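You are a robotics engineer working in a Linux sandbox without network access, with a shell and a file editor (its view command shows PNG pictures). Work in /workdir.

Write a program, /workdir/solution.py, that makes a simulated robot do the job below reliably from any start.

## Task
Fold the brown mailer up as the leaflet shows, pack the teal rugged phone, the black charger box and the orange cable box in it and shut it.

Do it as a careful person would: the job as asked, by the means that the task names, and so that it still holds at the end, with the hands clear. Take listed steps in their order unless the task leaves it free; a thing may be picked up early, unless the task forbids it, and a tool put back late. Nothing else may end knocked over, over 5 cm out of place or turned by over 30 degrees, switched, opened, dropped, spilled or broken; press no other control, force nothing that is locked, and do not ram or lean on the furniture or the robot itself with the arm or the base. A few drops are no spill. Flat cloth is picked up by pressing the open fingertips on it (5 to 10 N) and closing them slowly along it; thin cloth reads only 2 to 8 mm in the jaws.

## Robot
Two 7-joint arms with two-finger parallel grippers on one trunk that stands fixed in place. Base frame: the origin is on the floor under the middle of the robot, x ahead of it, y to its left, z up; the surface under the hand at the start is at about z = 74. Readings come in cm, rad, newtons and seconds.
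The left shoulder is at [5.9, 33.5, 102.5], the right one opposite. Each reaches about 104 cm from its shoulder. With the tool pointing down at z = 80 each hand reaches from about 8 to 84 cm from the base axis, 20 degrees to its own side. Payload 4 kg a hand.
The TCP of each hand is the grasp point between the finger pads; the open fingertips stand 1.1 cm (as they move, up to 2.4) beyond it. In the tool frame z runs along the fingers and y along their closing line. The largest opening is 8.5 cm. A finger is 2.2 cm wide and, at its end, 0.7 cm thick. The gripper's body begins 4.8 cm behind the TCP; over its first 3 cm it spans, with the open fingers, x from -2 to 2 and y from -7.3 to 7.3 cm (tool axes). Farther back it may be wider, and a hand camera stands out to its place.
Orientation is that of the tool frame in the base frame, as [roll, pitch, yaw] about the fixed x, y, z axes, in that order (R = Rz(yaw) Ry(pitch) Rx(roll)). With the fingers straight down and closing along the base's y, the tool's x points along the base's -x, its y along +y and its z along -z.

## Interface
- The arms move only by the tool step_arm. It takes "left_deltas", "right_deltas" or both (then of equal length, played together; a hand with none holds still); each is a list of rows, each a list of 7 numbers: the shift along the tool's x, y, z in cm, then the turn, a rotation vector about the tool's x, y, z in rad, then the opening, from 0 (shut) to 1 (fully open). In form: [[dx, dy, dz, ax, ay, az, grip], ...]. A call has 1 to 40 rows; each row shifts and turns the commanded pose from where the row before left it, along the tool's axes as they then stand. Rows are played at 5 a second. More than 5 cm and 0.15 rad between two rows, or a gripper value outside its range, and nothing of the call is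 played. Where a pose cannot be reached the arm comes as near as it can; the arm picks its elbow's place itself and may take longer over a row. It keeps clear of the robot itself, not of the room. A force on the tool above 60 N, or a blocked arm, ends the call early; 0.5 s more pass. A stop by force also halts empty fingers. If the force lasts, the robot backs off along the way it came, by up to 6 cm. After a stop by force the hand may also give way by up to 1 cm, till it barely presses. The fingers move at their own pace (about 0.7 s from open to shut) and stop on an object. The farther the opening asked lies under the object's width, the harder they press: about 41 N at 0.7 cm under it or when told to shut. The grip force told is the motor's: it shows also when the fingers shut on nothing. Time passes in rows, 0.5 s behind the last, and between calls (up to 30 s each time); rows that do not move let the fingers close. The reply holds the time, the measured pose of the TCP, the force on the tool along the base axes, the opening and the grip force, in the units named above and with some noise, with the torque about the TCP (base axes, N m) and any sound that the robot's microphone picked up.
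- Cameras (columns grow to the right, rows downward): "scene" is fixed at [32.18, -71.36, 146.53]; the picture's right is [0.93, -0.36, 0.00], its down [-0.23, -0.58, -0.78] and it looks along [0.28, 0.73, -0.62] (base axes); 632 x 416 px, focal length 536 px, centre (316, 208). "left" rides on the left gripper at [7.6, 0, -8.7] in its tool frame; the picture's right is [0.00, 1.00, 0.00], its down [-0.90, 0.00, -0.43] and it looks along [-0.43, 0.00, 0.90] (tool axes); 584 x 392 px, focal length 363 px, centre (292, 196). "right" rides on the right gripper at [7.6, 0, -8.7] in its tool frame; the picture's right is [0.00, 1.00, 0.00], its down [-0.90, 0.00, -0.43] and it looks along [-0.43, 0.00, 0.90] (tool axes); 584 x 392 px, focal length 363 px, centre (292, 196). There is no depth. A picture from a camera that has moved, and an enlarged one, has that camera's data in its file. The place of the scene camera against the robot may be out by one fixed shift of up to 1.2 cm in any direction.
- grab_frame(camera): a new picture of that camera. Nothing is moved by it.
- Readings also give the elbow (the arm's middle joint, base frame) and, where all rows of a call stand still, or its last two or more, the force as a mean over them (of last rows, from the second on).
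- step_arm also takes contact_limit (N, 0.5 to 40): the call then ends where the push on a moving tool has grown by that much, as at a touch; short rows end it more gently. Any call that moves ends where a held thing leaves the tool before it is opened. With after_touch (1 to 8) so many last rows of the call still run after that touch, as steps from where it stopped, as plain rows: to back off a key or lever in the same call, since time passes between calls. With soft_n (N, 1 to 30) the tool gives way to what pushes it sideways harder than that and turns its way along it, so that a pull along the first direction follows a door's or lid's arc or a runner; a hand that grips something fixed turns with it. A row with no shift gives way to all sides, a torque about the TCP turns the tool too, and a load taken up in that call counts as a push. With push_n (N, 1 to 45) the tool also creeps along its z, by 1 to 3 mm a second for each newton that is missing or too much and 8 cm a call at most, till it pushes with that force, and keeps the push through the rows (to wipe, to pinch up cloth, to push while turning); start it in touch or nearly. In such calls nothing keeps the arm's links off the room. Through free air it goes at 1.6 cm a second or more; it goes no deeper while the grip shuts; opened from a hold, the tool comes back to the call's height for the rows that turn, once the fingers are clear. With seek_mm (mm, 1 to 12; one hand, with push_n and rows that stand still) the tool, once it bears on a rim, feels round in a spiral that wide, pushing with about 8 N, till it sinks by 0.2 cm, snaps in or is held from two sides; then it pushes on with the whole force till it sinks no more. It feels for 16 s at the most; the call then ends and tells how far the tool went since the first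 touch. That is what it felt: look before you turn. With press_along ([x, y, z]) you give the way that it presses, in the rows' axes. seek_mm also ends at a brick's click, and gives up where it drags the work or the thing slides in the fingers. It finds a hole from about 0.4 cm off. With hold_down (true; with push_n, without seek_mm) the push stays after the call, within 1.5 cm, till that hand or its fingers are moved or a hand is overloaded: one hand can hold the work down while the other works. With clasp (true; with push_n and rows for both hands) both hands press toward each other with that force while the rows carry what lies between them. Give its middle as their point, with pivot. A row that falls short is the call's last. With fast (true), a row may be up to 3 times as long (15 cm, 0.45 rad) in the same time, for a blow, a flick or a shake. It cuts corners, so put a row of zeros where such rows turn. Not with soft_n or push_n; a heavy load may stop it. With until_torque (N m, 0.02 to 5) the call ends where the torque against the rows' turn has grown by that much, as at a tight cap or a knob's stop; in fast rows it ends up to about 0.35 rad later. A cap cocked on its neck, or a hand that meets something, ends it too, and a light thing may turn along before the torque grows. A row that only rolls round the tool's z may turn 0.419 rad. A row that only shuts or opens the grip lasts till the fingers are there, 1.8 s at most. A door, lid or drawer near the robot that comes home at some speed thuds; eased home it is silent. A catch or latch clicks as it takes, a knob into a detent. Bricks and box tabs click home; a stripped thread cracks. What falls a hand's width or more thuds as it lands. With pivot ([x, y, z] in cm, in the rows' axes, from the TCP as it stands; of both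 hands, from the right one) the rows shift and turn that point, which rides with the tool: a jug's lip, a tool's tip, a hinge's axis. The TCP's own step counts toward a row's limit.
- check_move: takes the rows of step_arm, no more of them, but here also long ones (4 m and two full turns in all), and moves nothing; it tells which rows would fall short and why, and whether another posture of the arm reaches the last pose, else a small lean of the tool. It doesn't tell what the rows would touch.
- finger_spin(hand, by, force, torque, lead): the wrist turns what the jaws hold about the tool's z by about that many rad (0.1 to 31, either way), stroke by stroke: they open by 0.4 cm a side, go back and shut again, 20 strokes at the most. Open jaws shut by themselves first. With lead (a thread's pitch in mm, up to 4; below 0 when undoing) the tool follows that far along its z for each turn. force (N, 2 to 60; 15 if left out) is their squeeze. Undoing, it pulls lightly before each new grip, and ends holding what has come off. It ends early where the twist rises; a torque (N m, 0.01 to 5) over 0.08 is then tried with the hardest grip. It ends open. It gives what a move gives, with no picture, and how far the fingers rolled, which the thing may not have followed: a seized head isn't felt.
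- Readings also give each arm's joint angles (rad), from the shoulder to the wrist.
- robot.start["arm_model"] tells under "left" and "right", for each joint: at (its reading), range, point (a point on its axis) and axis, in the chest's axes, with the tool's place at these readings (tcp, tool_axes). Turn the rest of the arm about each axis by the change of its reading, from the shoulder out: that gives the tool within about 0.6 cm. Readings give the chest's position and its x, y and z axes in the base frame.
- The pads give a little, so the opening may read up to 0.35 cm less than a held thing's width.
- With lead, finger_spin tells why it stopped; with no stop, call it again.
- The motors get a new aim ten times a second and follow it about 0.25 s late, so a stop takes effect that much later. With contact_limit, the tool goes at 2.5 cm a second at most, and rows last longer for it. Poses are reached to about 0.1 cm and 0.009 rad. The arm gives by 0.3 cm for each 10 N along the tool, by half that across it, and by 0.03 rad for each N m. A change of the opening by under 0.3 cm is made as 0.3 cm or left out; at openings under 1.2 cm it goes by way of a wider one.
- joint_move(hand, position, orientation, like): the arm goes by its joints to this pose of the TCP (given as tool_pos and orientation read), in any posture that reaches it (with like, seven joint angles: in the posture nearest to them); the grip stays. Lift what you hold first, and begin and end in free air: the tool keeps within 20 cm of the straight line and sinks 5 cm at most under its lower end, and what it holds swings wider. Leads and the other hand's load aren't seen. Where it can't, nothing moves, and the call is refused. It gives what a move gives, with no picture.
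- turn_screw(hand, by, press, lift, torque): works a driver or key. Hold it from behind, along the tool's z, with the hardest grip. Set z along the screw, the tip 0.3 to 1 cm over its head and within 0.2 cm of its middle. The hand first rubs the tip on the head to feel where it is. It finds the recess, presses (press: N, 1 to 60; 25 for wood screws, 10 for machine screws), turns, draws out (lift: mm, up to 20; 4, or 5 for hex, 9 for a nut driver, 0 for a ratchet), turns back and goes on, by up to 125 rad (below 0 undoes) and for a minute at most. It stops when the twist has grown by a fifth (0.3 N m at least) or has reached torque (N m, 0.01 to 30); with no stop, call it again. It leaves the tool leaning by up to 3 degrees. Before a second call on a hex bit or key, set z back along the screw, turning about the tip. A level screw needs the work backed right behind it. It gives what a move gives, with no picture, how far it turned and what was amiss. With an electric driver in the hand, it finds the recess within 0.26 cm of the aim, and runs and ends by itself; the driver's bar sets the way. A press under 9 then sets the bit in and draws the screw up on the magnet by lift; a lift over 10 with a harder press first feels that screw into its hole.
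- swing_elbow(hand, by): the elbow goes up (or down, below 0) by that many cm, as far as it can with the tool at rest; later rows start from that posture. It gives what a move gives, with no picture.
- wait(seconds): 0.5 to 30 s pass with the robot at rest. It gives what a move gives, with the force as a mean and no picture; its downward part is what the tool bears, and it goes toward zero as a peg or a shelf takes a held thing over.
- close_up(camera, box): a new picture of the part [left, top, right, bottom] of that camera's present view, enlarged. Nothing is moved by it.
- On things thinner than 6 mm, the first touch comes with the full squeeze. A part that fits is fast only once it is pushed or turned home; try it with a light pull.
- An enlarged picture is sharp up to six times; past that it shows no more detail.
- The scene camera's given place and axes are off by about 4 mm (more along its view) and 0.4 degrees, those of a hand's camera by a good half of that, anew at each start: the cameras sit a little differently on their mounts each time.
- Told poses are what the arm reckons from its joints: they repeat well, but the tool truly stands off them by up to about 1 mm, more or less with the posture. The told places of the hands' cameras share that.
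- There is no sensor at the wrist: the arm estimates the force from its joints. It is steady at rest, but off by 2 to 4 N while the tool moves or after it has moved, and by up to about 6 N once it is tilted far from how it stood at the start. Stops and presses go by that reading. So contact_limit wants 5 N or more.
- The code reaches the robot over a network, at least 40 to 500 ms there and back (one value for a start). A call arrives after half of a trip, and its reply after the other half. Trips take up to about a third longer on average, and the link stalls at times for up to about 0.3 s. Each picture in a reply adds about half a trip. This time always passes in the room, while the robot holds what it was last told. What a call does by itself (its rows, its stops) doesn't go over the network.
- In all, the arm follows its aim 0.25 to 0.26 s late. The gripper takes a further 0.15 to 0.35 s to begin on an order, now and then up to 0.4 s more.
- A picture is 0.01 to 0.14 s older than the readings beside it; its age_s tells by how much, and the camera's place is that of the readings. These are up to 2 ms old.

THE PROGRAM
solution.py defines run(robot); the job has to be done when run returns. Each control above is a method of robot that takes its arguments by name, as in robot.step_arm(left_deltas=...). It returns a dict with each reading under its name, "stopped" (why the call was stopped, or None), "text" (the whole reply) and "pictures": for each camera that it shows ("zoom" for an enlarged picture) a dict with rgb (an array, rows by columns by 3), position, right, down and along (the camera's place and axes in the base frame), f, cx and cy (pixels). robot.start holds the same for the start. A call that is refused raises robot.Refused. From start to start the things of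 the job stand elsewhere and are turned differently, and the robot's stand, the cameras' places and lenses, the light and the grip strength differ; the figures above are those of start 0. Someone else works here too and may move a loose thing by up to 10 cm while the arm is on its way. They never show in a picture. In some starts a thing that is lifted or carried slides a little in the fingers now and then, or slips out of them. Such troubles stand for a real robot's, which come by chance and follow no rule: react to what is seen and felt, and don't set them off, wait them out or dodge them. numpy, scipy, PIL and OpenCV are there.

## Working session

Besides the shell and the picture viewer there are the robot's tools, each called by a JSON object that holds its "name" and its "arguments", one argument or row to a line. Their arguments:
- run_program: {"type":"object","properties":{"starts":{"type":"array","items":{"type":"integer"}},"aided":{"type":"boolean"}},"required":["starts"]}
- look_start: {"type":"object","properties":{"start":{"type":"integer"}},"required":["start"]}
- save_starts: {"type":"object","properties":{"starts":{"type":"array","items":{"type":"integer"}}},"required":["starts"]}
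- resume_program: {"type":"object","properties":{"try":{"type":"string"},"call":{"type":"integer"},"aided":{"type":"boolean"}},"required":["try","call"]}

Start 0 reads:
t: 0.0
left_tool_pos: [50.03, 21.17, 101.25]
left_orientation: [3.142, -0.002, -3.14]
left_ft_force: [0.0, 0.0, 0.0]
left_moment: [0.0, 0.0, 0.0]
left_gripper_width: 8.52
left_finger_force: 0.1
left_joint angles: [-0.155, 0.456, -0.639, 1.475, 0.276, 1.302, 2.634]
left_elbow: [23.87, 36.51, 140.41]
right_tool_pos: [49.87, -21.65, 104.31]
right_orientation: [3.14, 0.002, 3.142]
right_ft_force: [0.0, 0.0, 0.0]
right_moment: [0.0, 0.0, 0.0]
right_gripper_width: 8.52
right_finger_force: 0.1
right_joint angles: [-0.387, 0.565, -1.094, 1.408, 0.501, 1.463, 2.449]
right_elbow: [26.11, -42.09, 138.29]
chest position: [0.0, -0.01, 102.48]
chest axes: [[1.0, 0.0004, 0.0], [-0.0004, 1.0, 0.0], [0.0, 0.0, 1.0]]
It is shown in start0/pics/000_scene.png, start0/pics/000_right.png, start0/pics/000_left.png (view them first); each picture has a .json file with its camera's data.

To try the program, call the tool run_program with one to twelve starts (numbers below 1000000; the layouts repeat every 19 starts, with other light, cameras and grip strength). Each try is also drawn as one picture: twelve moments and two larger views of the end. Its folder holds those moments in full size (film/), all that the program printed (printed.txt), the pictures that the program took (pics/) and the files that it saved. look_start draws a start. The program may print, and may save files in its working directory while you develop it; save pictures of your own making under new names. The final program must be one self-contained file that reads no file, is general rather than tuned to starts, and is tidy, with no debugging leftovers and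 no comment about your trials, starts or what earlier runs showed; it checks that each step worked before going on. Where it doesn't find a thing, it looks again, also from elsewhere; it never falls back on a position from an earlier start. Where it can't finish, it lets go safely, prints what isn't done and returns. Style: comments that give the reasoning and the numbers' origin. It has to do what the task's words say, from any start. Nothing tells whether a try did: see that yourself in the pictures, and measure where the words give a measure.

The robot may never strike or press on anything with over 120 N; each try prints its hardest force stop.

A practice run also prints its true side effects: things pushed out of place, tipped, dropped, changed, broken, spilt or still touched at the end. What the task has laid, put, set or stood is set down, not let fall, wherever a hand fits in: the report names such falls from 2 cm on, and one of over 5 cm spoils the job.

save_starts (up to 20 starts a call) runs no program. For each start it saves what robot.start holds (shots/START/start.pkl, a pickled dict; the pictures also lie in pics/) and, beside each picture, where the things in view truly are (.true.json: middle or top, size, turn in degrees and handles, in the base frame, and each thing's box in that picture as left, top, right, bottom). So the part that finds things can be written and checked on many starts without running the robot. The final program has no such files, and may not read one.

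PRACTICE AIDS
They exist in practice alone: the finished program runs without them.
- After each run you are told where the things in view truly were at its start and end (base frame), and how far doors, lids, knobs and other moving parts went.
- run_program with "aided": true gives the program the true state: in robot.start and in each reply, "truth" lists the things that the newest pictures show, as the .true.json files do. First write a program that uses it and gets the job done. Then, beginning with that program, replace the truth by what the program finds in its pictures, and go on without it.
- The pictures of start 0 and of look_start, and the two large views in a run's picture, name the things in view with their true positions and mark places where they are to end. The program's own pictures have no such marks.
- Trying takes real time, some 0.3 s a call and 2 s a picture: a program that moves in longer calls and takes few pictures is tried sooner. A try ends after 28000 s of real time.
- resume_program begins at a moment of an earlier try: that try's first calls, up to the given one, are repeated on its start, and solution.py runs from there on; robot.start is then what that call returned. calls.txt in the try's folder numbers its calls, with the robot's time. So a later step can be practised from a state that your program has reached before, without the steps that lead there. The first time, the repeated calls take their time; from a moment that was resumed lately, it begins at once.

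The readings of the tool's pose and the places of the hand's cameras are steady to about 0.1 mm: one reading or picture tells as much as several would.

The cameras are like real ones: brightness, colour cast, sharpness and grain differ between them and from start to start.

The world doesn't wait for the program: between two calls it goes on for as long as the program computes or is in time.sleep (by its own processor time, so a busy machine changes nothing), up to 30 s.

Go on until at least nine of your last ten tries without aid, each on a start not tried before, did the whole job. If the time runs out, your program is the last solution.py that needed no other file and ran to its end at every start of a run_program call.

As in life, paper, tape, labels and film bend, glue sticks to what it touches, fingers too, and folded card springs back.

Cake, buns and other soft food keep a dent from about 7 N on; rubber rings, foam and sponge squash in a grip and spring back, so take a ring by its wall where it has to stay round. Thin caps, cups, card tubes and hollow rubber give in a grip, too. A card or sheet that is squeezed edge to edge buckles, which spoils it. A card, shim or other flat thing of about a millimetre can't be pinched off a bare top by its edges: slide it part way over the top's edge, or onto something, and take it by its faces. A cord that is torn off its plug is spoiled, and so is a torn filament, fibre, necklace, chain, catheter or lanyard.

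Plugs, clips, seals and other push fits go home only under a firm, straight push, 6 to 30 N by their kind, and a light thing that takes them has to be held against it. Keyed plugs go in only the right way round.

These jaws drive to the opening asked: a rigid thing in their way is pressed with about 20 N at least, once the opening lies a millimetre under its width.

```bash
cd /workdir; ls -laR . | head -50; cat start0/pics/*.json; nproc; free -g; python3 -c "import cv2, numpy, scipy; print(cv2.__version__, numpy.__version__, scipy.__version__)"
```

```text
.:
total 16
drwxr-xr-x  4 agent agent 4096 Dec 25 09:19 .
drwxr-xr-x 22 root  root  4096 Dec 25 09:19 ..
drwxr-xr-x  2 agent agent 4096 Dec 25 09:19 pics
drwxr-xr-x  3 agent agent 4096 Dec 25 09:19 start0

./pics:
total 8
drwxr-xr-x 2 agent agent 4096 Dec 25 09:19 .
drwxr-xr-x 4 agent agent 4096 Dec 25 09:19 ..

./start0:
total 12
drwxr-xr-x 3 agent agent 4096 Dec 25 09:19 .
drwxr-xr-x 4 agent agent 4096 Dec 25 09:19 ..
drwxr-xr-x 2 agent agent 4096 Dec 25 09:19 pics

./start0/pics:
total 988
drwxr-xr-x 2 agent agent   4096 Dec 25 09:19 .
drwxr-xr-x 3 agent agent   4096 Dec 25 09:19 ..
-rw-r--r-- 1 agent agent    189 Jan  1  1970 000_left.json
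-rw-r--r-- 1 agent agent 281653 Jan  1  1970 000_left.png
-rw-r--r-- 1 agent agent    192 Jan  1  1970 000_right.json
-rw-r--r-- 1 agent agent 283694 Jan  1  1970 000_right.png
-rw-r--r-- 1 agent agent    196 Jan  1  1970 000_scene.json
-rw-r--r-- 1 agent agent 419325 Jan  1  1970 000_scene.png
{"position": [42.46, 21.05, 109.97], "right": [-0.0007, 1.0, -0.0003], "down": [0.903, 0.0008, 0.4297], "along": [0.4297, 0.0, -0.903], "f": 363.3, "cx": 292.0, "cy": 196.0, "age_s": 0.041}{"position": [42.27, -21.67, 112.96], "right": [-0.0, 1.0, 0.0007], "down": [0.9021, -0.0003, 0.4315], "along": [0.4315, 0.0006, -0.9021], "f": 363.3, "cx": 292.0, "cy": 196.0, "age_s": 0.037}{"position": [32.18, -71.36, 146.53], "right": [0.9313, -0.3642, 0.0], "down": [-0.2272, -0.581, -0.7815], "along": [0.2846, 0.7278, -0.6239], "f": 536.2, "cx": 316.0, "cy": 208.0, "age_s": 0.118}2
               total        used        free      shared  buff/cache   available
Mem:               3           0           3           0           0           3
Swap:              0           0           0
4.12.0 2.3.5 1.16.1
```

View /workdir/start0/pics/000_scene.png

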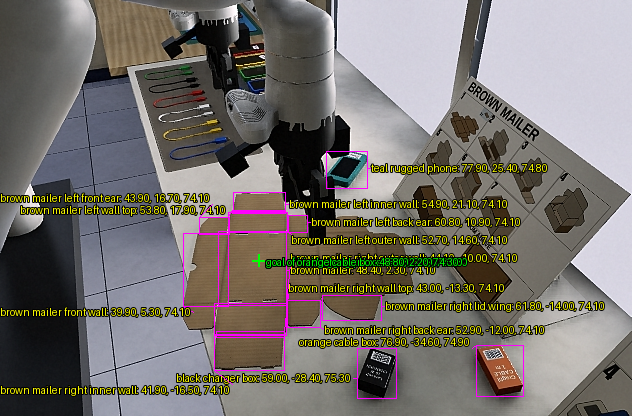

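View /workdir/start0/pics/000_right.png

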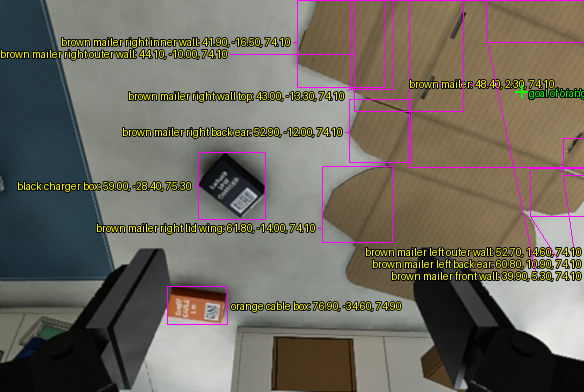

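View /workdir/start0/pics/000_left.png

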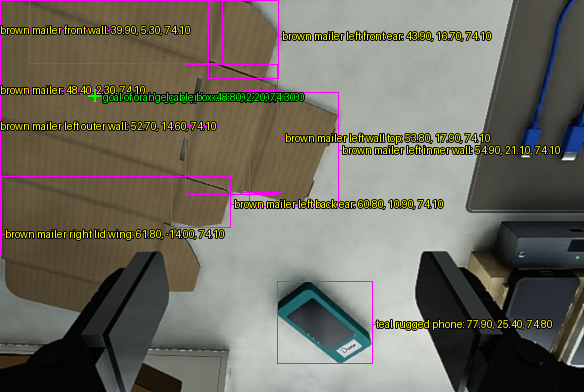

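{"name": "save_starts", "arguments": {
  "starts": [0,1,2,3,4,5,6,7,8,9,10,11,12,13,14,15,16,17,18]
}}

```text
shots/0: start.pkl, pics/000_scene.true.json, pics/000_right.true.json, pics/000_left.true.json
shots/1: start.pkl, pics/000_scene.true.json, pics/000_right.true.json, pics/000_left.true.json
shots/2: start.pkl, pics/000_scene.true.json, pics/000_right.true.json, pics/000_left.true.json
shots/3: start.pkl, pics/000_scene.true.json, pics/000_right.true.json, pics/000_left.true.json
shots/4: start.pkl, pics/000_scene.true.json, pics/000_right.true.json, pics/000_left.true.json
shots/5: start.pkl, pics/000_scene.true.json, pics/000_right.true.json, pics/000_left.true.json
shots/6: start.pkl, pics/000_scene.true.json, pics/000_right.true.json, pics/000_left.true.json
shots/7: start.pkl, pics/000_scene.true.json, pics/000_right.true.json, pics/000_left.true.json
shots/8: start.pkl, pics/000_scene.true.json, pics/000_right.true.json, pics/000_left.true.json
shots/9: start.pkl, pics/000_scene.true.json, pics/000_right.true.json, pics/000_left.true.json
shots/10: start.pkl, pics/000_scene.true.json, pics/000_right.true.json, pics/000_left.true.json
shots/11: start.pkl, pics/000_scene.true.json, pics/000_right.true.json, pics/000_left.true.json
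shots/12: start.pkl, pics/000_scene.true.json, pics/000_right.true.json, pics/000_left.true.json
shots/13: start.pkl, pics/000_scene.true.json, pics/000_right.true.json, pics/000_left.true.json
shots/14: start.pkl, pics/000_scene.true.json, pics/000_right.true.json, pics/000_left.true.json
shots/15: start.pkl, pics/000_scene.true.json, pics/000_right.true.json, pics/000_left.true.json
shots/16: start.pkl, pics/000_scene.true.json, pics/000_right.true.json, pics/000_left.true.json
shots/17: start.pkl, pics/000_scene.true.json, pics/000_right.true.json, pics/000_left.true.json
shots/18: start.pkl, pics/000_scene.true.json, pics/000_right.true.json, pics/000_left.true.json
```

```bash
cd /workdir; ls -R shots/0; cat shots/0/pics/000_scene.true.json; echo; python3 -c "
import pickle
d=pickle.load(open('shots/0/start.pkl','rb'))
for k,v in d.items():
    if k=='pictures':
        for c,p in v.items(): print(c,{a:(b if a!='rgb' else b.shape) for a,b in p.items()})
    else: print(k,v)
"
```

```text
shots/0:
pics
start.pkl

shots/0/pics:
000_left.json
000_left.png
000_left.true.json
000_right.json
000_right.png
000_right.true.json
000_scene.json
000_scene.png
000_scene.true.json
{"time_s": 0.0, "things": [{"name": "brown mailer", "centre": [48.4, 2.3, 74.1], "size": [19.6, 11.8, 0.3], "yaw": -109.0, "tilt": 0, "foot_top_z": [74.0, 74.3], "box": [218, 231, 286, 305]}, {"name": "teal rugged phone", "centre": [77.9, 25.4, 74.8], "size": [5.8, 12.8, 1.6], "yaw": 133.0, "tilt": 0, "foot_top_z": [74.0, 75.6], "box": [326, 151, 367, 188]}, {"name": "brown mailer inside", "top": [48.8, 2.2, 74.3], "size": [15.2, 9.1], "yaw": -109.0}, {"name": "black charger box", "centre": [59.0, -28.4, 75.3], "size": [4.2, 6.2, 2.6], "yaw": 136.0, "tilt": 0, "foot_top_z": [74.0, 76.6], "box": [357,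 348, 396, 398]}, {"name": "orange cable box", "centre": [76.9, -34.6, 74.9], "size": [4.0, 7.5, 1.8], "yaw": 169.0, "tilt": 0, "foot_top_z": [74.0, 75.8], "box": [476, 345, 523, 396]}, {"name": "brown mailer left inner wall", "centre": [54.9, 21.1, 74.1], "handles": [[55.7, 23.3, 74.1]], "moves": "turns", "axis": [0.94, -0.33, 0.0], "pivot": [53.9, 18.2, 74.1], "now": 0.0, "shut_open": [90.0, 0.0], "box": [233, 192, 285, 211]}, {"name": "brown mailer left wall top", "centre": [53.8, 17.9, 74.1], "moves": "turns", "axis": [0.94, -0.33, 0.0], "pivot": [53.7, 17.6, 74.1], "now": -0.0, "shut_open": [90.0, 0.0], "box": [232, 210, 285, 213]}, {"name": "brown mailer left outer wall", "centre": [52.7, 14.6, 74.1], "moves": "turns", "axis": [0.94, -0.33, 0.0], "pivot": [51.6, 11.6, 74.1], "now": -0.0, "shut_open": [90.0, 0.0], "box": [228, 212, 287, 232]}, {"name": "brown mailer left front ear", "centre": [43.9, 16.7, 74.1], "handles": [[45.0, 18.5, 74.1]], "moves": "turns", "axis": [0.94, -0.33, 0.0], "pivot": [42.9, 14.3, 74.1], "now": -0.0, "shut_open": [90.0, 0.0], "box": [199, 217, 229, 234]}, {"name": "brown mailer left back ear", "centre": [60.8, 10.9, 74.1], "handles": [[61.1, 12.9, 74.1]], "moves": "turns", "axis": [0.94, -0.33, 0.0], "pivot": [60.1, 8.3, 74.1], "now": 0.0, "shut_open": [90.0, 0.0], "box": [288, 215, 307, 232]}, {"name": "brown mailer right inner wall", "centre": [41.9, -16.5, 74.1], "handles": [[41.1, -18.7, 74.1]], "moves": "turns", "axis": [-0.94, 0.33, 0.0], "pivot": [42.9, -13.6, 74.1], "now": 0.0, "shut_open": [90.0, 0.0], "box": [214, 334, 284, 370]}, {"name": "brown mailer right back ear", "centre": [52.9, -12.0, 74.1], "handles": [[51.8, -13.9, 74.1]], "moves": "turns", "axis": [-0.94, 0.33, 0.0], "pivot": [53.9, -9.6, 74.1], "now": -0.0, "shut_open":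 [90.0, 0.0], "box": [287, 300, 320, 327]}, {"name": "brown mailer right wall top", "centre": [43.0, -13.3, 74.1], "moves": "turns", "axis": [-0.94, 0.33, 0.0], "pivot": [43.1, -12.9, 74.1], "now": 0.0, "shut_open": [90.0, 0.0], "box": [216, 331, 284, 337]}, {"name": "brown mailer right outer wall", "centre": [44.1, -10.0, 74.1], "moves": "turns", "axis": [-0.94, 0.33, 0.0], "pivot": [45.2, -7.0, 74.1], "now": -0.0, "shut_open": [90.0, 0.0], "box": [214, 303, 286, 335]}, {"name": "brown mailer front wall", "centre": [39.9, 5.3, 74.1], "moves": "turns", "axis": [0.33, 0.94, 0.0], "pivot": [42.8, 4.3, 74.1], "now": 0.0, "shut_open": [90.0, 0.0], "box": [183, 233, 228, 306]}, {"name": "brown mailer right lid wing", "centre": [61.8, -14.0, 74.1], "handles": [[62.2, -16.5, 74.1]], "moves": "turns", "axis": [-0.94, 0.33, 0.0], "pivot": [62.3, -11.7, 74.1], "now": 0.0, "shut_open": [90.0, 0.0], "box": [322, 295, 381, 320]}]}
stopped None
text t: 0.0
left_tool_pos: [50.03, 21.17, 101.25]
left_orientation: [3.142, -0.002, -3.14]
left_ft_force: [0.0, 0.0, 0.0]
left_moment: [0.0, 0.0, 0.0]
left_gripper_width: 8.52
left_finger_force: 0.1
left_joint angles: [-0.155, 0.456, -0.639, 1.475, 0.276, 1.302, 2.634]
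left_elbow: [23.87, 36.51, 140.41]
right_tool_pos: [49.87, -21.65, 104.31]
right_orientation: [3.14, 0.002, 3.142]
right_ft_force: [0.0, 0.0, 0.0]
right_moment: [0.0, 0.0, 0.0]
right_gripper_width: 8.52
right_finger_force: 0.1
right_joint angles: [-0.387, 0.565, -1.094, 1.408, 0.501, 1.463, 2.449]
right_elbow: [26.11, -42.09, 138.29]
chest position: [0.0, -0.01, 102.48]
chest axes: [[1.0, 0.0004, 0.0], [-0.0004, 1.0, 0.0], [0.0, 0.0, 1.0]]
t 0.0
left_tool_pos [50.03, 21.17, 101.25]
left_orientation [3.142, -0.002, -3.14]
left_ft_force [0.0, 0.0, 0.0]
left_moment [0.0, 0.0, 0.0]
left_gripper_width 8.52
left_finger_force 0.1
left_joint angles [-0.155, 0.456, -0.639, 1.475, 0.276, 1.302, 2.634]
left_elbow [23.87, 36.51, 140.41]
right_tool_pos [49.87, -21.65, 104.31]
right_orientation [3.14, 0.002, 3.142]
right_ft_force [0.0, 0.0, 0.0]
right_moment [0.0, 0.0, 0.0]
right_gripper_width 8.52
right_finger_force 0.1
right_joint angles [-0.387, 0.565, -1.094, 1.408, 0.501, 1.463, 2.449]
right_elbow [26.11, -42.09, 138.29]
chest position [0.0, -0.01, 102.48]
chest axes [[1.0, 0.0004, 0.0], [-0.0004, 1.0, 0.0], [0.0, 0.0, 1.0]]
scene {'position': array([ 32.18, -71.36, 146.53]), 'right': array([ 0.9313, -0.3642,  0.    ]), 'down': array([-0.2272, -0.581 , -0.7815]), 'along': array([ 0.2846,  0.7278, -0.6239]), 'f': 536.2, 'cx': 316.0, 'cy': 208.0, 'age_s': 0.118, 'rgb': (416, 632, 3)}
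right {'position': array([ 42.27, -21.67, 112.96]), 'right': array([-0.e+00,  1.e+00,  7.e-04]), 'down': array([ 9.021e-01, -3.000e-04,  4.315e-01]), 'along': array([ 4.315e-01,  6.000e-04, -9.021e-01]), 'f': 363.3, 'cx': 292.0, 'cy': 196.0, 'age_s': 0.037, 'rgb': (392, 584, 3)}
left {'position': array([ 42.46,  21.05, 109.97]), 'right': array([-7.e-04,  1.e+00, -3.e-04]), 'down': array([9.030e-01, 8.000e-04, 4.297e-01]), 'along': array([ 0.4297,  0.    , -0.903 ]), 'f': 363.3, 'cx': 292.0, 'cy': 196.0, 'age_s': 0.041, 'rgb': (392, 584, 3)}
arm_model {'left': {'at': [-0.15551, 0.45605, -0.63879, 1.47568, 0.27541, 1.30167, 2.633], 'range': [[-3.05433, 3.05433], [-2.19911, 2.19911], [-3.05433, 3.05433], [0.03491, 2.53073], [-3.05433, 3.05433], [-2.04204, 2.04204], [-3.05433, 3.05433]], 'point': [[6.0, 33.0, -12.84], [5.92, 33.53, 0.0], [14.97, 35.6, 18.89], [23.87, 36.47, 37.94], [41.16, 26.14, 32.55], [50.07, 21.16, 29.73], [50.05, 21.15, 12.98]], 'axis': [[0.0, 0.0, -1.0], [-0.155, 0.9879, 0.0], [0.435, 0.0682, 0.8978], [0.4045, 0.876, -0.2626], [0.8421, -0.4688, -0.2666], [0.4863, 0.8738, -0.0004], [-0.0009, 0.0, -1.0]], 'slides': [False, False, False, False, False, False, False], 'tcp': [50.03, 21.15, -1.22], 'tool_axes': [[-1.0, -0.0008, 0.0009], [-0.0008, 1.0, 0.0], [-0.0009, 0.0, -1.0]]}, 'right': {'at': [-0.38711, 0.56618, -1.09485, 1.40848, 0.50021, 1.46276, 2.448], 'range': [[-3.05433, 3.05433], [-2.19911, 2.19911], [-3.05433, 3.05433], [0.03491, 2.53073], [-3.05433, 3.05433], [-2.04204, 2.04204], [-3.05433, 3.05433]], 'point': [[6.0, -33.0, -12.84], [5.8, -33.5, 0.0], [16.01, -38.35, 17.76], [26.12, -42.16, 35.81], [41.73, -28.46, 33.91], [49.82, -21.72, 32.78], [49.83, -21.69, 16.04]], 'axis': [[0.0, 0.0, 1.0], [0.3775, 0.926, 0.0], [-0.4967, 0.2025, -0.844], [-0.5217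, 0.7075, 0.4768], [-0.7648, -0.6355, 0.1062], [-0.6391, 0.7691, -0.0001], [-0.0014, -0.001, 1.0]], 'slides': [False, False, False, False, False, False, False], 'tcp': [49.85, -21.67, 1.83], 'tool_axes': [[-1.0, 0.0002, -0.0014], [0.0002, 1.0, 0.001], [0.0014, 0.001, -1.0]]}}
```

```bash
cd /workdir; python3 -c "
import json,glob
for s in range(19):
    T={}
    for c in ['scene','left','right']:
        for t in json.load(open(f'shots/{s}/pics/000_{c}.true.json'))['things']: T[t['name']]=t
    print('--',s, len(T))
    for n,t in T.items():
        if 'moves' in t: continue
        print('   ',n,t.get('centre',t.get('top')),t['size'],t['yaw'])
"
python3 -c "
from PIL import Image
ims=[Image.open(f'/workdir/shots/{s}/pics/000_scene.png') for s in range(19)]
for k in range(0,19,9):
    sub=ims[k:k+9]
    W=Image.new('RGB',(632*3,416*3))
    for i,im in enumerate(sub): W.paste(im,((i%3)*632,(i//3)*416))
    W.save(f'/tmp/m{k}.png')
"
```

```text
-- 0 16
    brown mailer [48.4, 2.3, 74.1] [19.6, 11.8, 0.3] -109.0
    teal rugged phone [77.9, 25.4, 74.8] [5.8, 12.8, 1.6] 133.0
    brown mailer inside [48.8, 2.2, 74.3] [15.2, 9.1] -109.0
    black charger box [59.0, -28.4, 75.3] [4.2, 6.2, 2.6] 136.0
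    orange cable box [76.9, -34.6, 74.9] [4.0, 7.5, 1.8] 169.0
-- 1 16
    brown mailer [49.4, -5.8, 74.1] [19.6, 11.8, 0.3] -114.0
    teal rugged phone [68.6, 33.0, 74.8] [5.8, 12.8, 1.6] -16.0
    brown mailer inside [49.7, -6.0, 74.3] [15.2, 9.1] -114.0
    black charger box [59.5, -36.5, 75.3] [4.2, 6.2, 2.6] 8.0
    orange cable box [70.3, -32.5, 74.9] [4.0, 7.5, 1.8] 138.0
    powerbank [57.0, -57.0, 75.5] [12.8, 6.0, 3.0] -90.0
    powerbank lid [46.0, -55.0, 75.2] [9.4, 6.0, 2.4] -87.0
    cell clamp [57.0, -58.7, 75.5] [1.6, 5.2, 2.4] -90.0
    green cell [58.4, -58.7, 75.1] [6.5, 1.8, 1.8] -90.0
-- 2 16
    brown mailer [35.5, -2.2, 74.1] [19.6, 11.8, 0.3] -93.0
    teal rugged phone [73.1, 35.0, 74.8] [5.8, 12.8, 1.6] 6.0
    brown mailer inside [35.9, -2.2, 74.3] [15.2, 9.1] -93.0
    black charger box [39.4, -37.4, 75.3] [4.2, 6.2, 2.6] -51.0
    orange cable box [56.8, -26.6, 74.9] [4.0, 7.5, 1.8] 56.0
    mailer leaflet [83.1, 0.7, 87.3] [42.0, 19.3, 26.5] -87.0
-- 3 16
    brown mailer [32.3, -7.0, 74.1] [19.6, 11.8, 0.3] -76.0
    teal rugged phone [49.4, 30.5, 74.8] [5.8, 12.8, 1.6] -115.0
    brown mailer inside [32.7, -6.9, 74.3] [15.2, 9.1] -76.0
    black charger box [27.3, -34.7, 75.3] [4.2, 6.2, 2.6] -48.0
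    orange cable box [48.3, -31.3, 74.9] [4.0, 7.5, 1.8] 109.0
    powerbank [42.0, -62.0, 75.5] [12.8, 6.0, 3.0] -90.0
    cell clamp [42.0, -63.7, 75.5] [1.6, 5.2, 2.4] -90.0
    green cell [43.4, -63.7, 75.1] [6.5, 1.8, 1.8] -90.0
-- 4 16
    brown mailer [49.2, -2.1, 74.1] [19.6, 11.8, 0.3] -118.0
    teal rugged phone [64.2, 30.6, 74.8] [5.8, 12.8, 1.6] -146.0
    brown mailer inside [49.5, -2.3, 74.3] [15.2, 9.1] -118.0
    black charger box [50.2, -24.9, 75.3] [4.2, 6.2, 2.6] -96.0
    orange cable box [62.3, -44.0, 74.9] [4.0, 7.5, 1.8] -169.0
-- 5 16
    brown mailer [56.8, -4.0, 74.1] [19.6, 11.8, 0.3] -19.0
    teal rugged phone [71.0, 39.4, 74.8] [5.8, 12.8, 1.6] -7.0
    brown mailer inside [56.9, -3.6, 74.3] [15.2, 9.1] -19.0
    black charger box [43.0, -28.7, 75.3] [4.2, 6.2, 2.6] -146.0
    orange cable box [68.9, -30.6, 74.9] [4.0, 7.5, 1.8] 180.0
-- 6 16
    brown mailer [33.1, -10.2, 74.1] [19.6, 11.8, 0.3] -89.0
    teal rugged phone [54.7, 18.4, 74.8] [5.8, 12.8, 1.6] -168.0
    brown mailer inside [33.5, -10.2, 74.3] [15.2, 9.1] -89.0
    black charger box [46.8, -47.7, 75.3] [4.2, 6.2, 2.6] 167.0
    orange cable box [59.0, -35.0, 74.9] [4.0, 7.5, 1.8] 147.0
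    powerbank [42.0, -67.0, 75.5] [12.8, 6.0, 3.0] -90.0
    powerbank leaflet [72.4, -70.0, 87.3] [42.0, 19.3, 26.5] -90.0
-- 7 16
    brown mailer [42.7, -8.1, 74.1] [19.6, 11.8, 0.3] -71.0
    teal rugged phone [41.2, 28.7, 74.8] [5.8, 12.8, 1.6] 176.0
    brown mailer inside [43.1, -7.9, 74.3] [15.2, 9.1] -71.0
    black charger box [45.3, -39.8, 75.3] [4.2, 6.2, 2.6] -149.0
    orange cable box [69.4, -39.6, 74.9] [4.0, 7.5, 1.8] 149.0
-- 8 16
    brown mailer [40.3, 2.3, 74.1] [19.6, 11.8, 0.3] -84.0
    teal rugged phone [67.1, 31.0, 74.8] [5.8, 12.8, 1.6] 102.0
    brown mailer inside [40.7, 2.4, 74.3] [15.2, 9.1] -84.0
    black charger box [60.1, -19.8, 75.3] [4.2, 6.2, 2.6] 25.0
    orange cable box [55.7, -29.5, 74.9] [4.0, 7.5, 1.8] -41.0
-- 9 16
    brown mailer [47.4, -10.9, 74.1] [19.6, 11.8, 0.3] -92.0
    teal rugged phone [56.3, 19.6, 74.8] [5.8, 12.8, 1.6] 109.0
    brown mailer inside [47.8, -10.9, 74.3] [15.2, 9.1] -92.0
    black charger box [47.7, -40.0, 75.3] [4.2, 6.2, 2.6] -133.0
    orange cable box [65.4, -34.6, 74.9] [4.0, 7.5, 1.8] -19.0
-- 10 16
    brown mailer [52.5, 14.4, 74.1] [19.6, 11.8, 0.3] 150.0
    teal rugged phone [65.9, 36.0, 74.8] [5.8, 12.8, 1.6] 46.0
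    brown mailer inside [52.3, 14.1, 74.3] [15.2, 9.1] 150.0
    black charger box [69.8, -15.9, 75.3] [4.2, 6.2, 2.6] -175.0
    orange cable box [43.6, -23.2, 74.9] [4.0, 7.5, 1.8] -140.0
    blue narrow plug [48.2, 50.3, 74.4] [1.2, 0.8, 3.8] -90.0
    black cased phone [67.6, 52.5, 79.7] [6.6, 13.2, 1.4] -90.0
-- 11 16
    brown mailer [42.1, -6.5, 74.1] [19.6, 11.8, 0.3] -112.0
    teal rugged phone [58.3, 23.7, 74.8] [5.8, 12.8, 1.6] -68.0
    brown mailer inside [42.5, -6.6, 74.3] [15.2, 9.1] -112.0
    black charger box [45.4, -41.9, 75.3] [4.2, 6.2, 2.6] 58.0
    orange cable box [58.8, -32.8, 74.9] [4.0, 7.5, 1.8] 110.0
-- 12 16
    brown mailer [60.1, -0.2, 74.1] [19.6, 11.8, 0.3] 133.0
    teal rugged phone [57.9, 33.8, 74.8] [5.8, 12.8, 1.6] -49.0
    brown mailer inside [59.8, -0.5, 74.3] [15.2, 9.1] 133.0
    black charger box [40.7, -30.0, 75.3] [4.2, 6.2, 2.6] 83.0
    orange cable box [65.6, -31.0, 74.9] [4.0, 7.5, 1.8] -25.0
-- 13 16
    brown mailer [36.8, 3.5, 74.1] [19.6, 11.8, 0.3] -59.0
    teal rugged phone [50.8, 36.2, 74.8] [5.8, 12.8, 1.6] -143.0
    brown mailer inside [37.2, 3.7, 74.3] [15.2, 9.1] -59.0
    black charger box [36.8, -23.7, 75.3] [4.2, 6.2, 2.6] -104.0
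    orange cable box [47.7, -25.6, 74.9] [4.0, 7.5, 1.8] -37.0
    mailer leaflet [78.1, -8.1, 87.3] [42.0, 19.3, 26.5] -91.0
-- 14 16
    brown mailer [48.8, -16.0, 74.1] [19.6, 11.8, 0.3] -87.0
    teal rugged phone [63.7, 30.4, 74.8] [5.8, 12.8, 1.6] -93.0
    brown mailer inside [49.2, -15.9, 74.3] [15.2, 9.1] -87.0
    black charger box [36.1, -42.6, 75.3] [4.2, 6.2, 2.6] 18.0
    orange cable box [62.0, -43.0, 74.9] [4.0, 7.5, 1.8] 86.0
-- 15 16
    brown mailer [50.4, -9.8, 74.1] [19.6, 11.8, 0.3] -80.0
    teal rugged phone [71.5, 22.2, 74.8] [5.8, 12.8, 1.6] 55.0
    brown mailer inside [50.8, -9.7, 74.3] [15.2, 9.1] -80.0
    black charger box [63.6, -29.6, 75.3] [4.2, 6.2, 2.6] 8.0
    orange cable box [41.5, -34.6, 74.9] [4.0, 7.5, 1.8] 26.0
-- 16 16
    brown mailer [41.4, 8.6, 74.1] [19.6, 11.8, 0.3] -98.0
    teal rugged phone [56.2, 34.4, 74.8] [5.8, 12.8, 1.6] -107.0
    brown mailer inside [41.8, 8.5, 74.3] [15.2, 9.1] -98.0
    black charger box [65.7, -16.9, 75.3] [4.2, 6.2, 2.6] -84.0
    orange cable box [37.8, -25.9, 74.9] [4.0, 7.5, 1.8] 179.0
-- 17 16
    brown mailer [42.5, -5.8, 74.1] [19.6, 11.8, 0.3] -86.0
    teal rugged phone [55.8, 17.8, 74.8] [5.8, 12.8, 1.6] 27.0
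    brown mailer inside [42.9, -5.8, 74.3] [15.2, 9.1] -86.0
    black charger box [63.3, -24.7, 75.3] [4.2, 6.2, 2.6] 176.0
    orange cable box [49.5, -37.5, 74.9] [4.0, 7.5, 1.8] 96.0
-- 18 16
    brown mailer [35.4, 1.9, 74.1] [19.6, 11.8, 0.3] -77.0
    teal rugged phone [60.3, 32.4, 74.8] [5.8, 12.8, 1.6] 148.0
    brown mailer inside [35.8, 1.9, 74.3] [15.2, 9.1] -77.0
    black charger box [62.4, -15.3, 75.3] [4.2, 6.2, 2.6] 9.0
    orange cable box [41.7, -25.7, 74.9] [4.0, 7.5, 1.8] -85.0
```

View /tmp/m0.png

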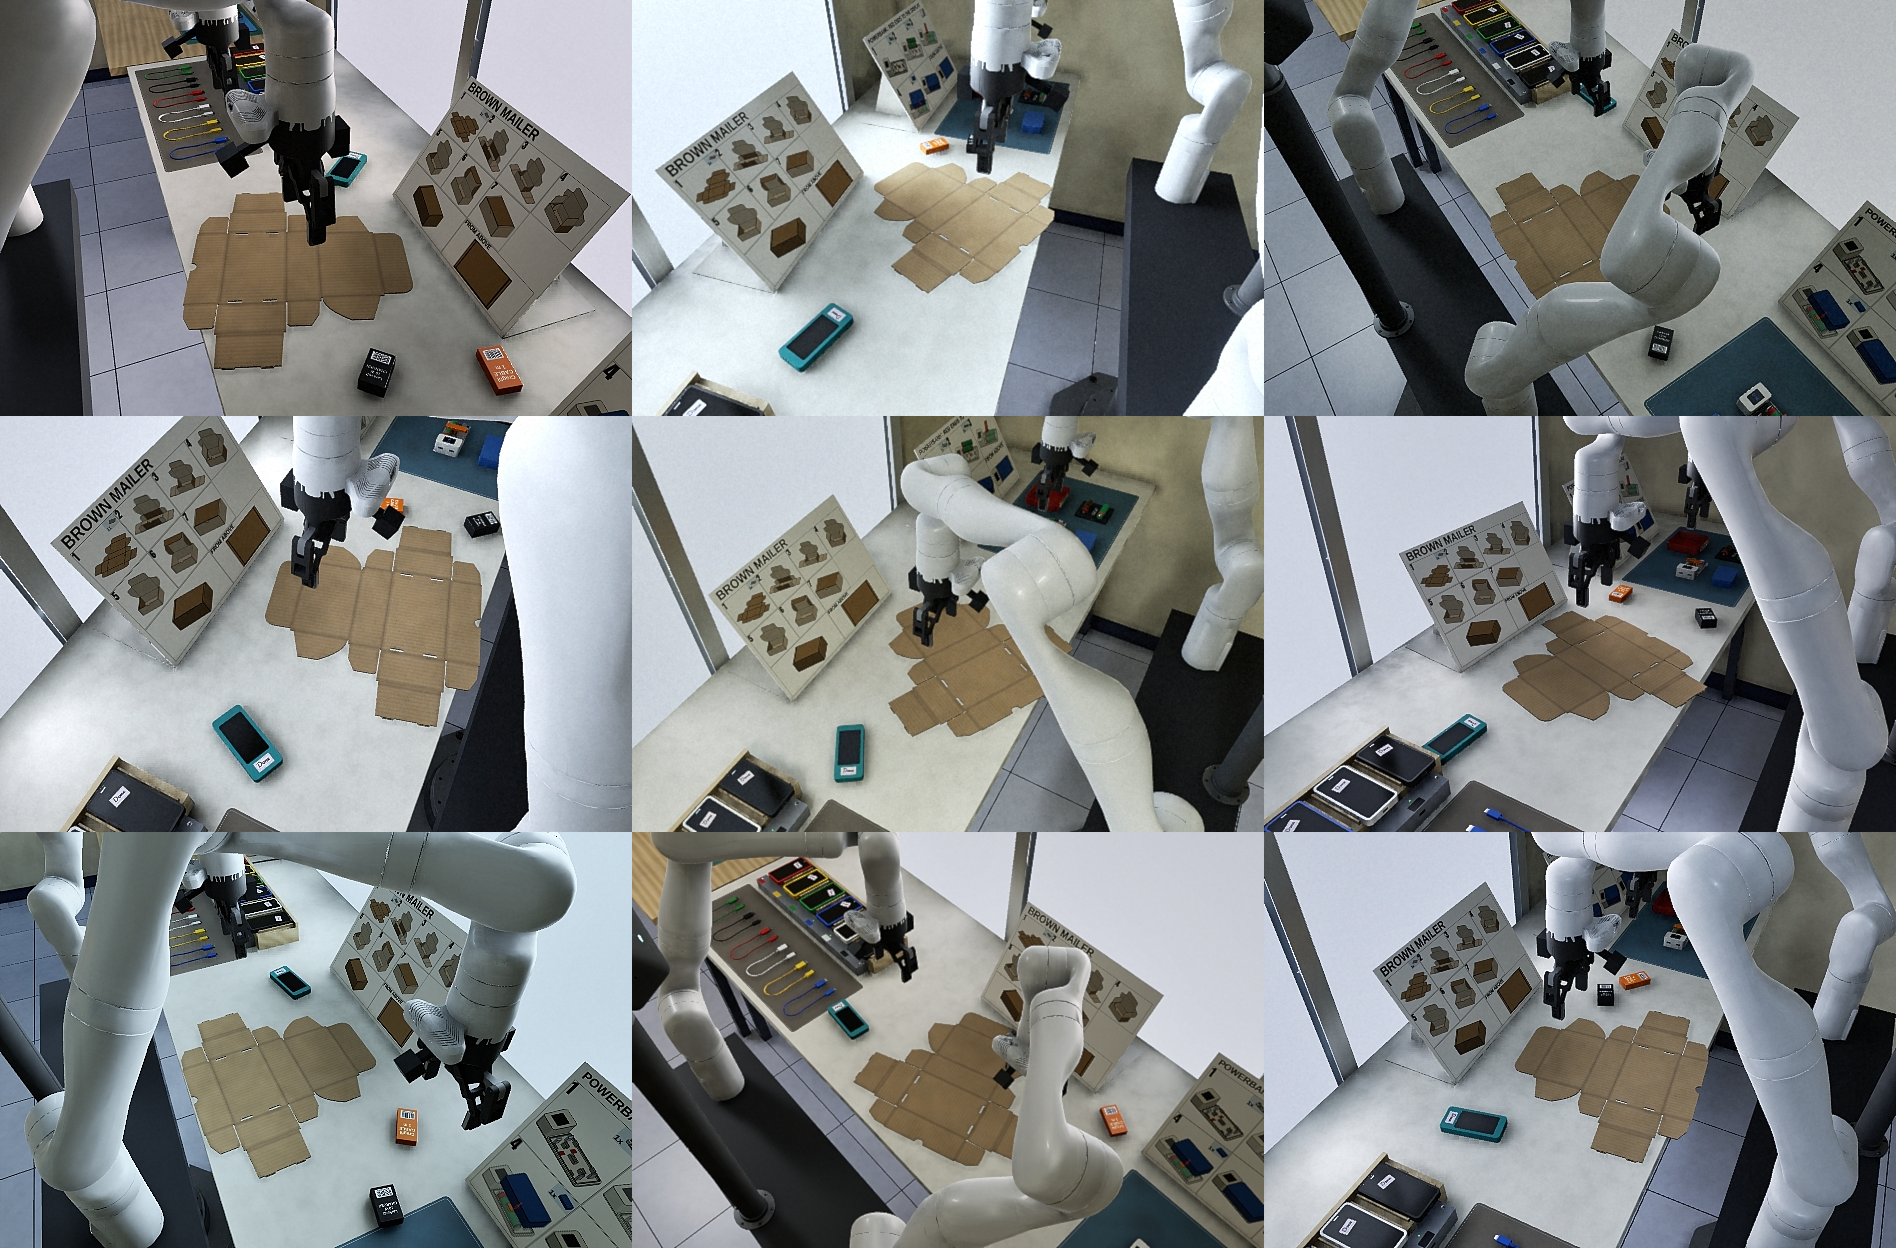

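View /tmp/m9.png

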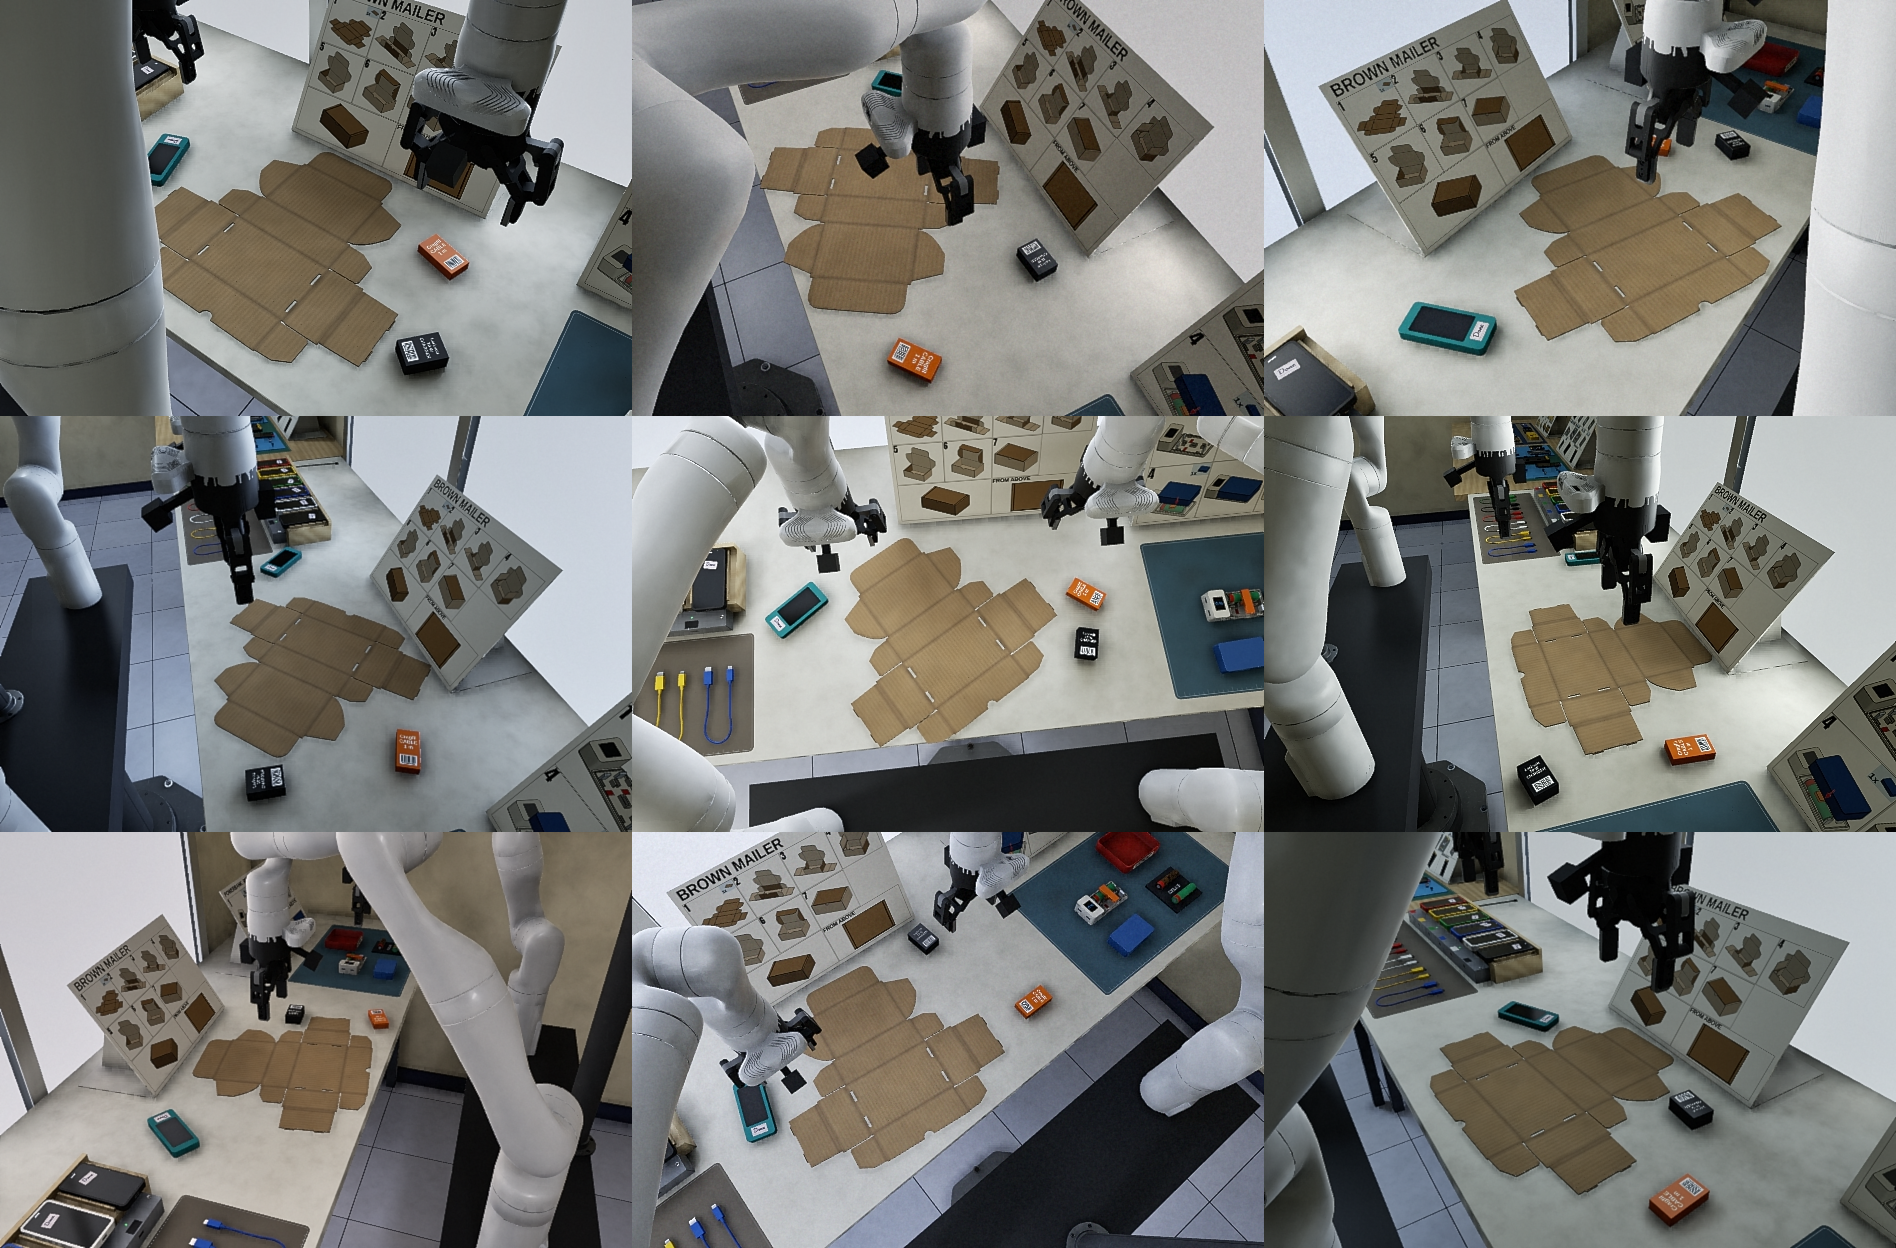

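```bash
cd /workdir; python3 -c "
import json,glob,pickle,numpy as np
np.set_printoptions(precision=2,suppress=True)
for s in range(19):
    d=pickle.load(open(f'shots/{s}/start.pkl','rb'))
    print(s,d['left_tool_pos'],d['right_tool_pos'],d['chest position'],d['pictures']['scene']['position'],d['pictures']['scene']['f'],d['pictures']['left']['f'],d['pictures']['left']['rgb'].shape, d['pictures']['scene']['rgb'].shape, d['arm_model']['left']['point'][1])
# all parts in the mailer frame
acc={}
for s in range(19):
    T={}
    for c in ['scene','left','right']:
        for t in json.load(open(f'shots/{s}/pics/000_{c}.true.json'))['things']: T[t['name']]=t
    m=T['brown mailer']
    c=np.array(m['centre'][:2])
    a=np.array(T['brown mailer left inner wall']['centre'][:2])-np.array(T['brown mailer right inner wall']['centre'][:2]) if 'brown mailer left inner wall' in T and 'brown mailer right inner wall' in T else None
    if a is None:
        y=np.radians(m['yaw']); a=-np.array([np.cos(y),np.sin(y)])
    a/=np.linalg.norm(a)
    X=-a; Y=np.array([-X[1],X[0]])
    for n,t in T.items():
        if 'moves' in t:
            f=lambda p:np.array([(np.array(p[:2])-c)@X,(np.array(p[:2])-c)@Y,p[2]])
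            g=lambda p:np.array([(np.array(p[:2]))@X,(np.array(p[:2]))@Y,p[2]])
            acc.setdefault(n,[]).append(np.r_[f(t['centre']),f(t['pivot']),g(t['axis']),f(t['handles'][0]) if 'handles' in t else [0,0,0],t['shut_open']])
for n,v in acc.items(): print(n,len(v),np.mean(v,0))
"
```

```text
0 [50.03, 21.17, 101.25] [49.87, -21.65, 104.31] [0.0, -0.01, 102.48] [ 32.18 -71.36 146.53] 536.2 363.3 (392, 584, 3) (416, 632, 3) [5.92, 33.53, 0.0]
1 [44.2, 12.74, 106.28] [52.24, -35.7, 98.89] [0.0, 0.01, 102.47] [ 32.56  69.36 142.86] 443.2 363.3 (392, 584, 3) (416, 632, 3) [6.06, 33.53, 0.0]
2 [53.16, 11.16, 100.68] [45.5, -29.71, 108.08] [0.01, -0.0, 102.48] [ -4.13 -71.4  189.08] 571.5 363.3 (392, 584, 3) (416, 632, 3) [6.08, 33.53, 0.0]
3 [44.67, 10.71, 103.63] [46.9, -41.56, 99.23] [-0.02, -0.01, 102.48] [ 25.98  52.21 156.49] 508.3 363.3 (392, 584, 3) (416, 632, 3) [6.12, 33.52, 0.0]
4 [53.03, 11.75, 101.22] [50.58, -37.02, 102.74] [-0.0, -0.01, 102.49] [ 14.17  77.02 177.94] 571.5 363.3 (392, 584, 3) (416, 632, 3) [6.05, 33.53, 0.0]
5 [50.25, 20.5, 104.66] [47.48, -26.43, 102.92] [0.0, -0.0, 102.49] [  7.57 101.27 152.8 ] 571.5 363.3 (392, 584, 3) (416, 632, 3) [5.88, 33.52, 0.0]
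6 [37.58, 1.67, 102.57] [53.56, -47.26, 102.65] [0.0, -0.01, 102.47] [ 21.43 -73.69 151.65] 444.8 363.3 (392, 584, 3) (416, 632, 3) [6.24, 33.48, 0.0]
7 [44.8, 10.15, 107.3] [45.96, -28.99, 104.64] [-0.01, -0.01, 102.49] [ -5.29 -61.38 197.08] 571.5 363.3 (392, 584, 3) (416, 632, 3) [6.14, 33.52, 0.0]
8 [51.01, 18.75, 104.2] [55.66, -28.93, 97.55] [-0.0, 0.01, 102.48] [ 15.28  89.48 166.22] 571.5 363.3 (392, 584, 3) (416, 632, 3) [5.94, 33.53, 0.0]
9 [53.56, 9.26, 100.45] [48.19, -40.13, 106.21] [0.01, 0.01, 102.49] [  6.26 -51.61 146.58] 571.5 363.3 (392, 584, 3) (416, 632, 3) [6.1, 33.53, 0.0]
10 [53.79, 32.41, 100.32] [52.76, -13.1, 100.72] [0.01, -0.0, 102.49] [ 35.68 -51.08 155.19] 533.3 363.3 (392, 584, 3) (416, 632, 3) [5.73, 33.46, 0.0]
11 [37.46, 3.63, 101.89] [52.16, -34.8, 98.04] [-0.0, -0.02, 102.48] [ 13.27  53.44 139.99] 571.5 363.3 (392, 584, 3) (416, 632, 3) [6.34, 33.42, 0.0]
12 [44.23, 12.43, 104.31] [42.1, -18.4, 108.14] [-0.01, -0.01, 102.47] [ 38.81 -66.56 140.92] 429.5 363.3 (392, 584, 3) (416, 632, 3) [6.07, 33.53, 0.0]
13 [50.42, 20.33, 105.33] [51.24, -17.99, 103.23] [0.01, 0.01, 102.49] [ 15.54   7.36 174.23] 490.7 363.3 (392, 584, 3) (416, 632, 3) [5.94, 33.53, 0.0]
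14 [37.62, -0.21, 100.54] [49.92, -36.8, 103.21] [-0.01, 0.0, 102.48] [ 32.28 -81.95 133.01] 419.9 363.3 (392, 584, 3) (416, 632, 3) [6.37, 33.39, 0.0]
15 [53.62, 8.97, 100.7] [48.21, -40.06, 101.28] [-0.01, -0.0, 102.49] [ 16.51  97.28 153.1 ] 571.5 363.3 (392, 584, 3) (416, 632, 3) [6.11, 33.53, 0.0]
16 [49.48, 22.56, 98.5] [51.34, -17.8, 100.47] [-0.01, 0.01, 102.49] [ 13.41  17.53 172.17] 482.3 363.3 (392, 584, 3) (416, 632, 3) [5.82, 33.5, 0.0]
17 [44.83, 10.29, 106.85] [45.38, -29.97, 107.02] [0.0, 0.01, 102.49] [ 12.63 -70.78 130.03] 517.9 363.3 (392, 584, 3) (416, 632, 3) [6.13, 33.52, 0.0]
18 [51.95, 15.99, 103.58] [51.42, -17.63, 97.36] [0.01, 0.01, 102.49] [ 15.88  73.11 135.6 ] 571.5 363.3 (392, 584, 3) (416, 632, 3) [5.99, 33.54, 0.0]
brown mailer left inner wall 13 [-19.92  -0.    74.1  -16.81  -0.02  74.1   -0.     1.     0.   -22.26
  -0.    74.1   90.     0.  ]
brown mailer left wall top 15 [-16.5   -0.01  74.1  -16.16  -0.01  74.1   -0.     1.     0.     0.
   0.     0.    90.     0.  ]
brown mailer left outer wall 14 [-13.     0.    74.1   -9.84  -0.01  74.1   -0.     1.     0.     0.
   0.     0.    90.     0.  ]
brown mailer left front ear 11 [-12.11  -8.93  74.1   -9.48  -9.15  74.1   -0.     1.     0.   -14.18
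  -8.55  74.1   90.     0.  ]
brown mailer left back ear 16 [-12.14   8.91  74.1   -9.5    9.12  74.1   -0.     1.     0.   -14.19
   8.53  74.1   90.     0.  ]
brown mailer right inner wall 17 [19.9   0.01 74.1  16.79  0.   74.1   0.   -1.    0.   22.24  0.01 74.1
 90.    0.  ]
brown mailer right back ear 12 [12.1   8.93 74.1   9.49  9.13 74.1   0.   -1.    0.   14.18  8.54 74.1
 90.    0.  ]
brown mailer right wall top 15 [16.48 -0.01 74.1  16.12  0.   74.1   0.   -1.    0.    0.    0.    0.
 90.    0.  ]
brown mailer right outer wall 13 [12.98 -0.   74.1   9.84  0.01 74.1   0.   -1.    0.    0.    0.    0.
 90.    0.  ]
brown mailer front wall 8 [-0.   -9.   74.1  -0.02 -5.91 74.1  -1.   -0.    0.    0.    0.    0.
 90.    0.  ]
brown mailer right lid wing 9 [11.03 18.03 74.1   8.68 17.8  74.1   0.   -1.    0.   13.28 19.24 74.1
 90.    0.  ]
brown mailer left lid wing 15 [-11.05  18.01  74.1   -8.71  17.77  74.1   -0.     1.     0.   -13.32
  19.22  74.1   90.     0.  ]
brown mailer lid 10 [-0.02 17.93 74.1  -0.03 12.21 74.1   1.    0.    0.    0.    0.    0.
 90.    0.  ]
brown mailer back wall 13 [ 0.01  9.09 74.1   0.01  5.91 74.1   1.    0.    0.    0.    0.    0.
 90.    0.  ]
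brown mailer tuck flap 6 [-0.05 26.49 74.1  -0.03 23.65 74.1   1.    0.    0.   -0.02 28.49 74.1
 90.    0.  ]
brown mailer right front ear 9 [12.11 -8.92 74.1   9.47 -9.15 74.1   0.   -1.    0.   14.18 -8.52 74.1
 90.    0.  ]
```

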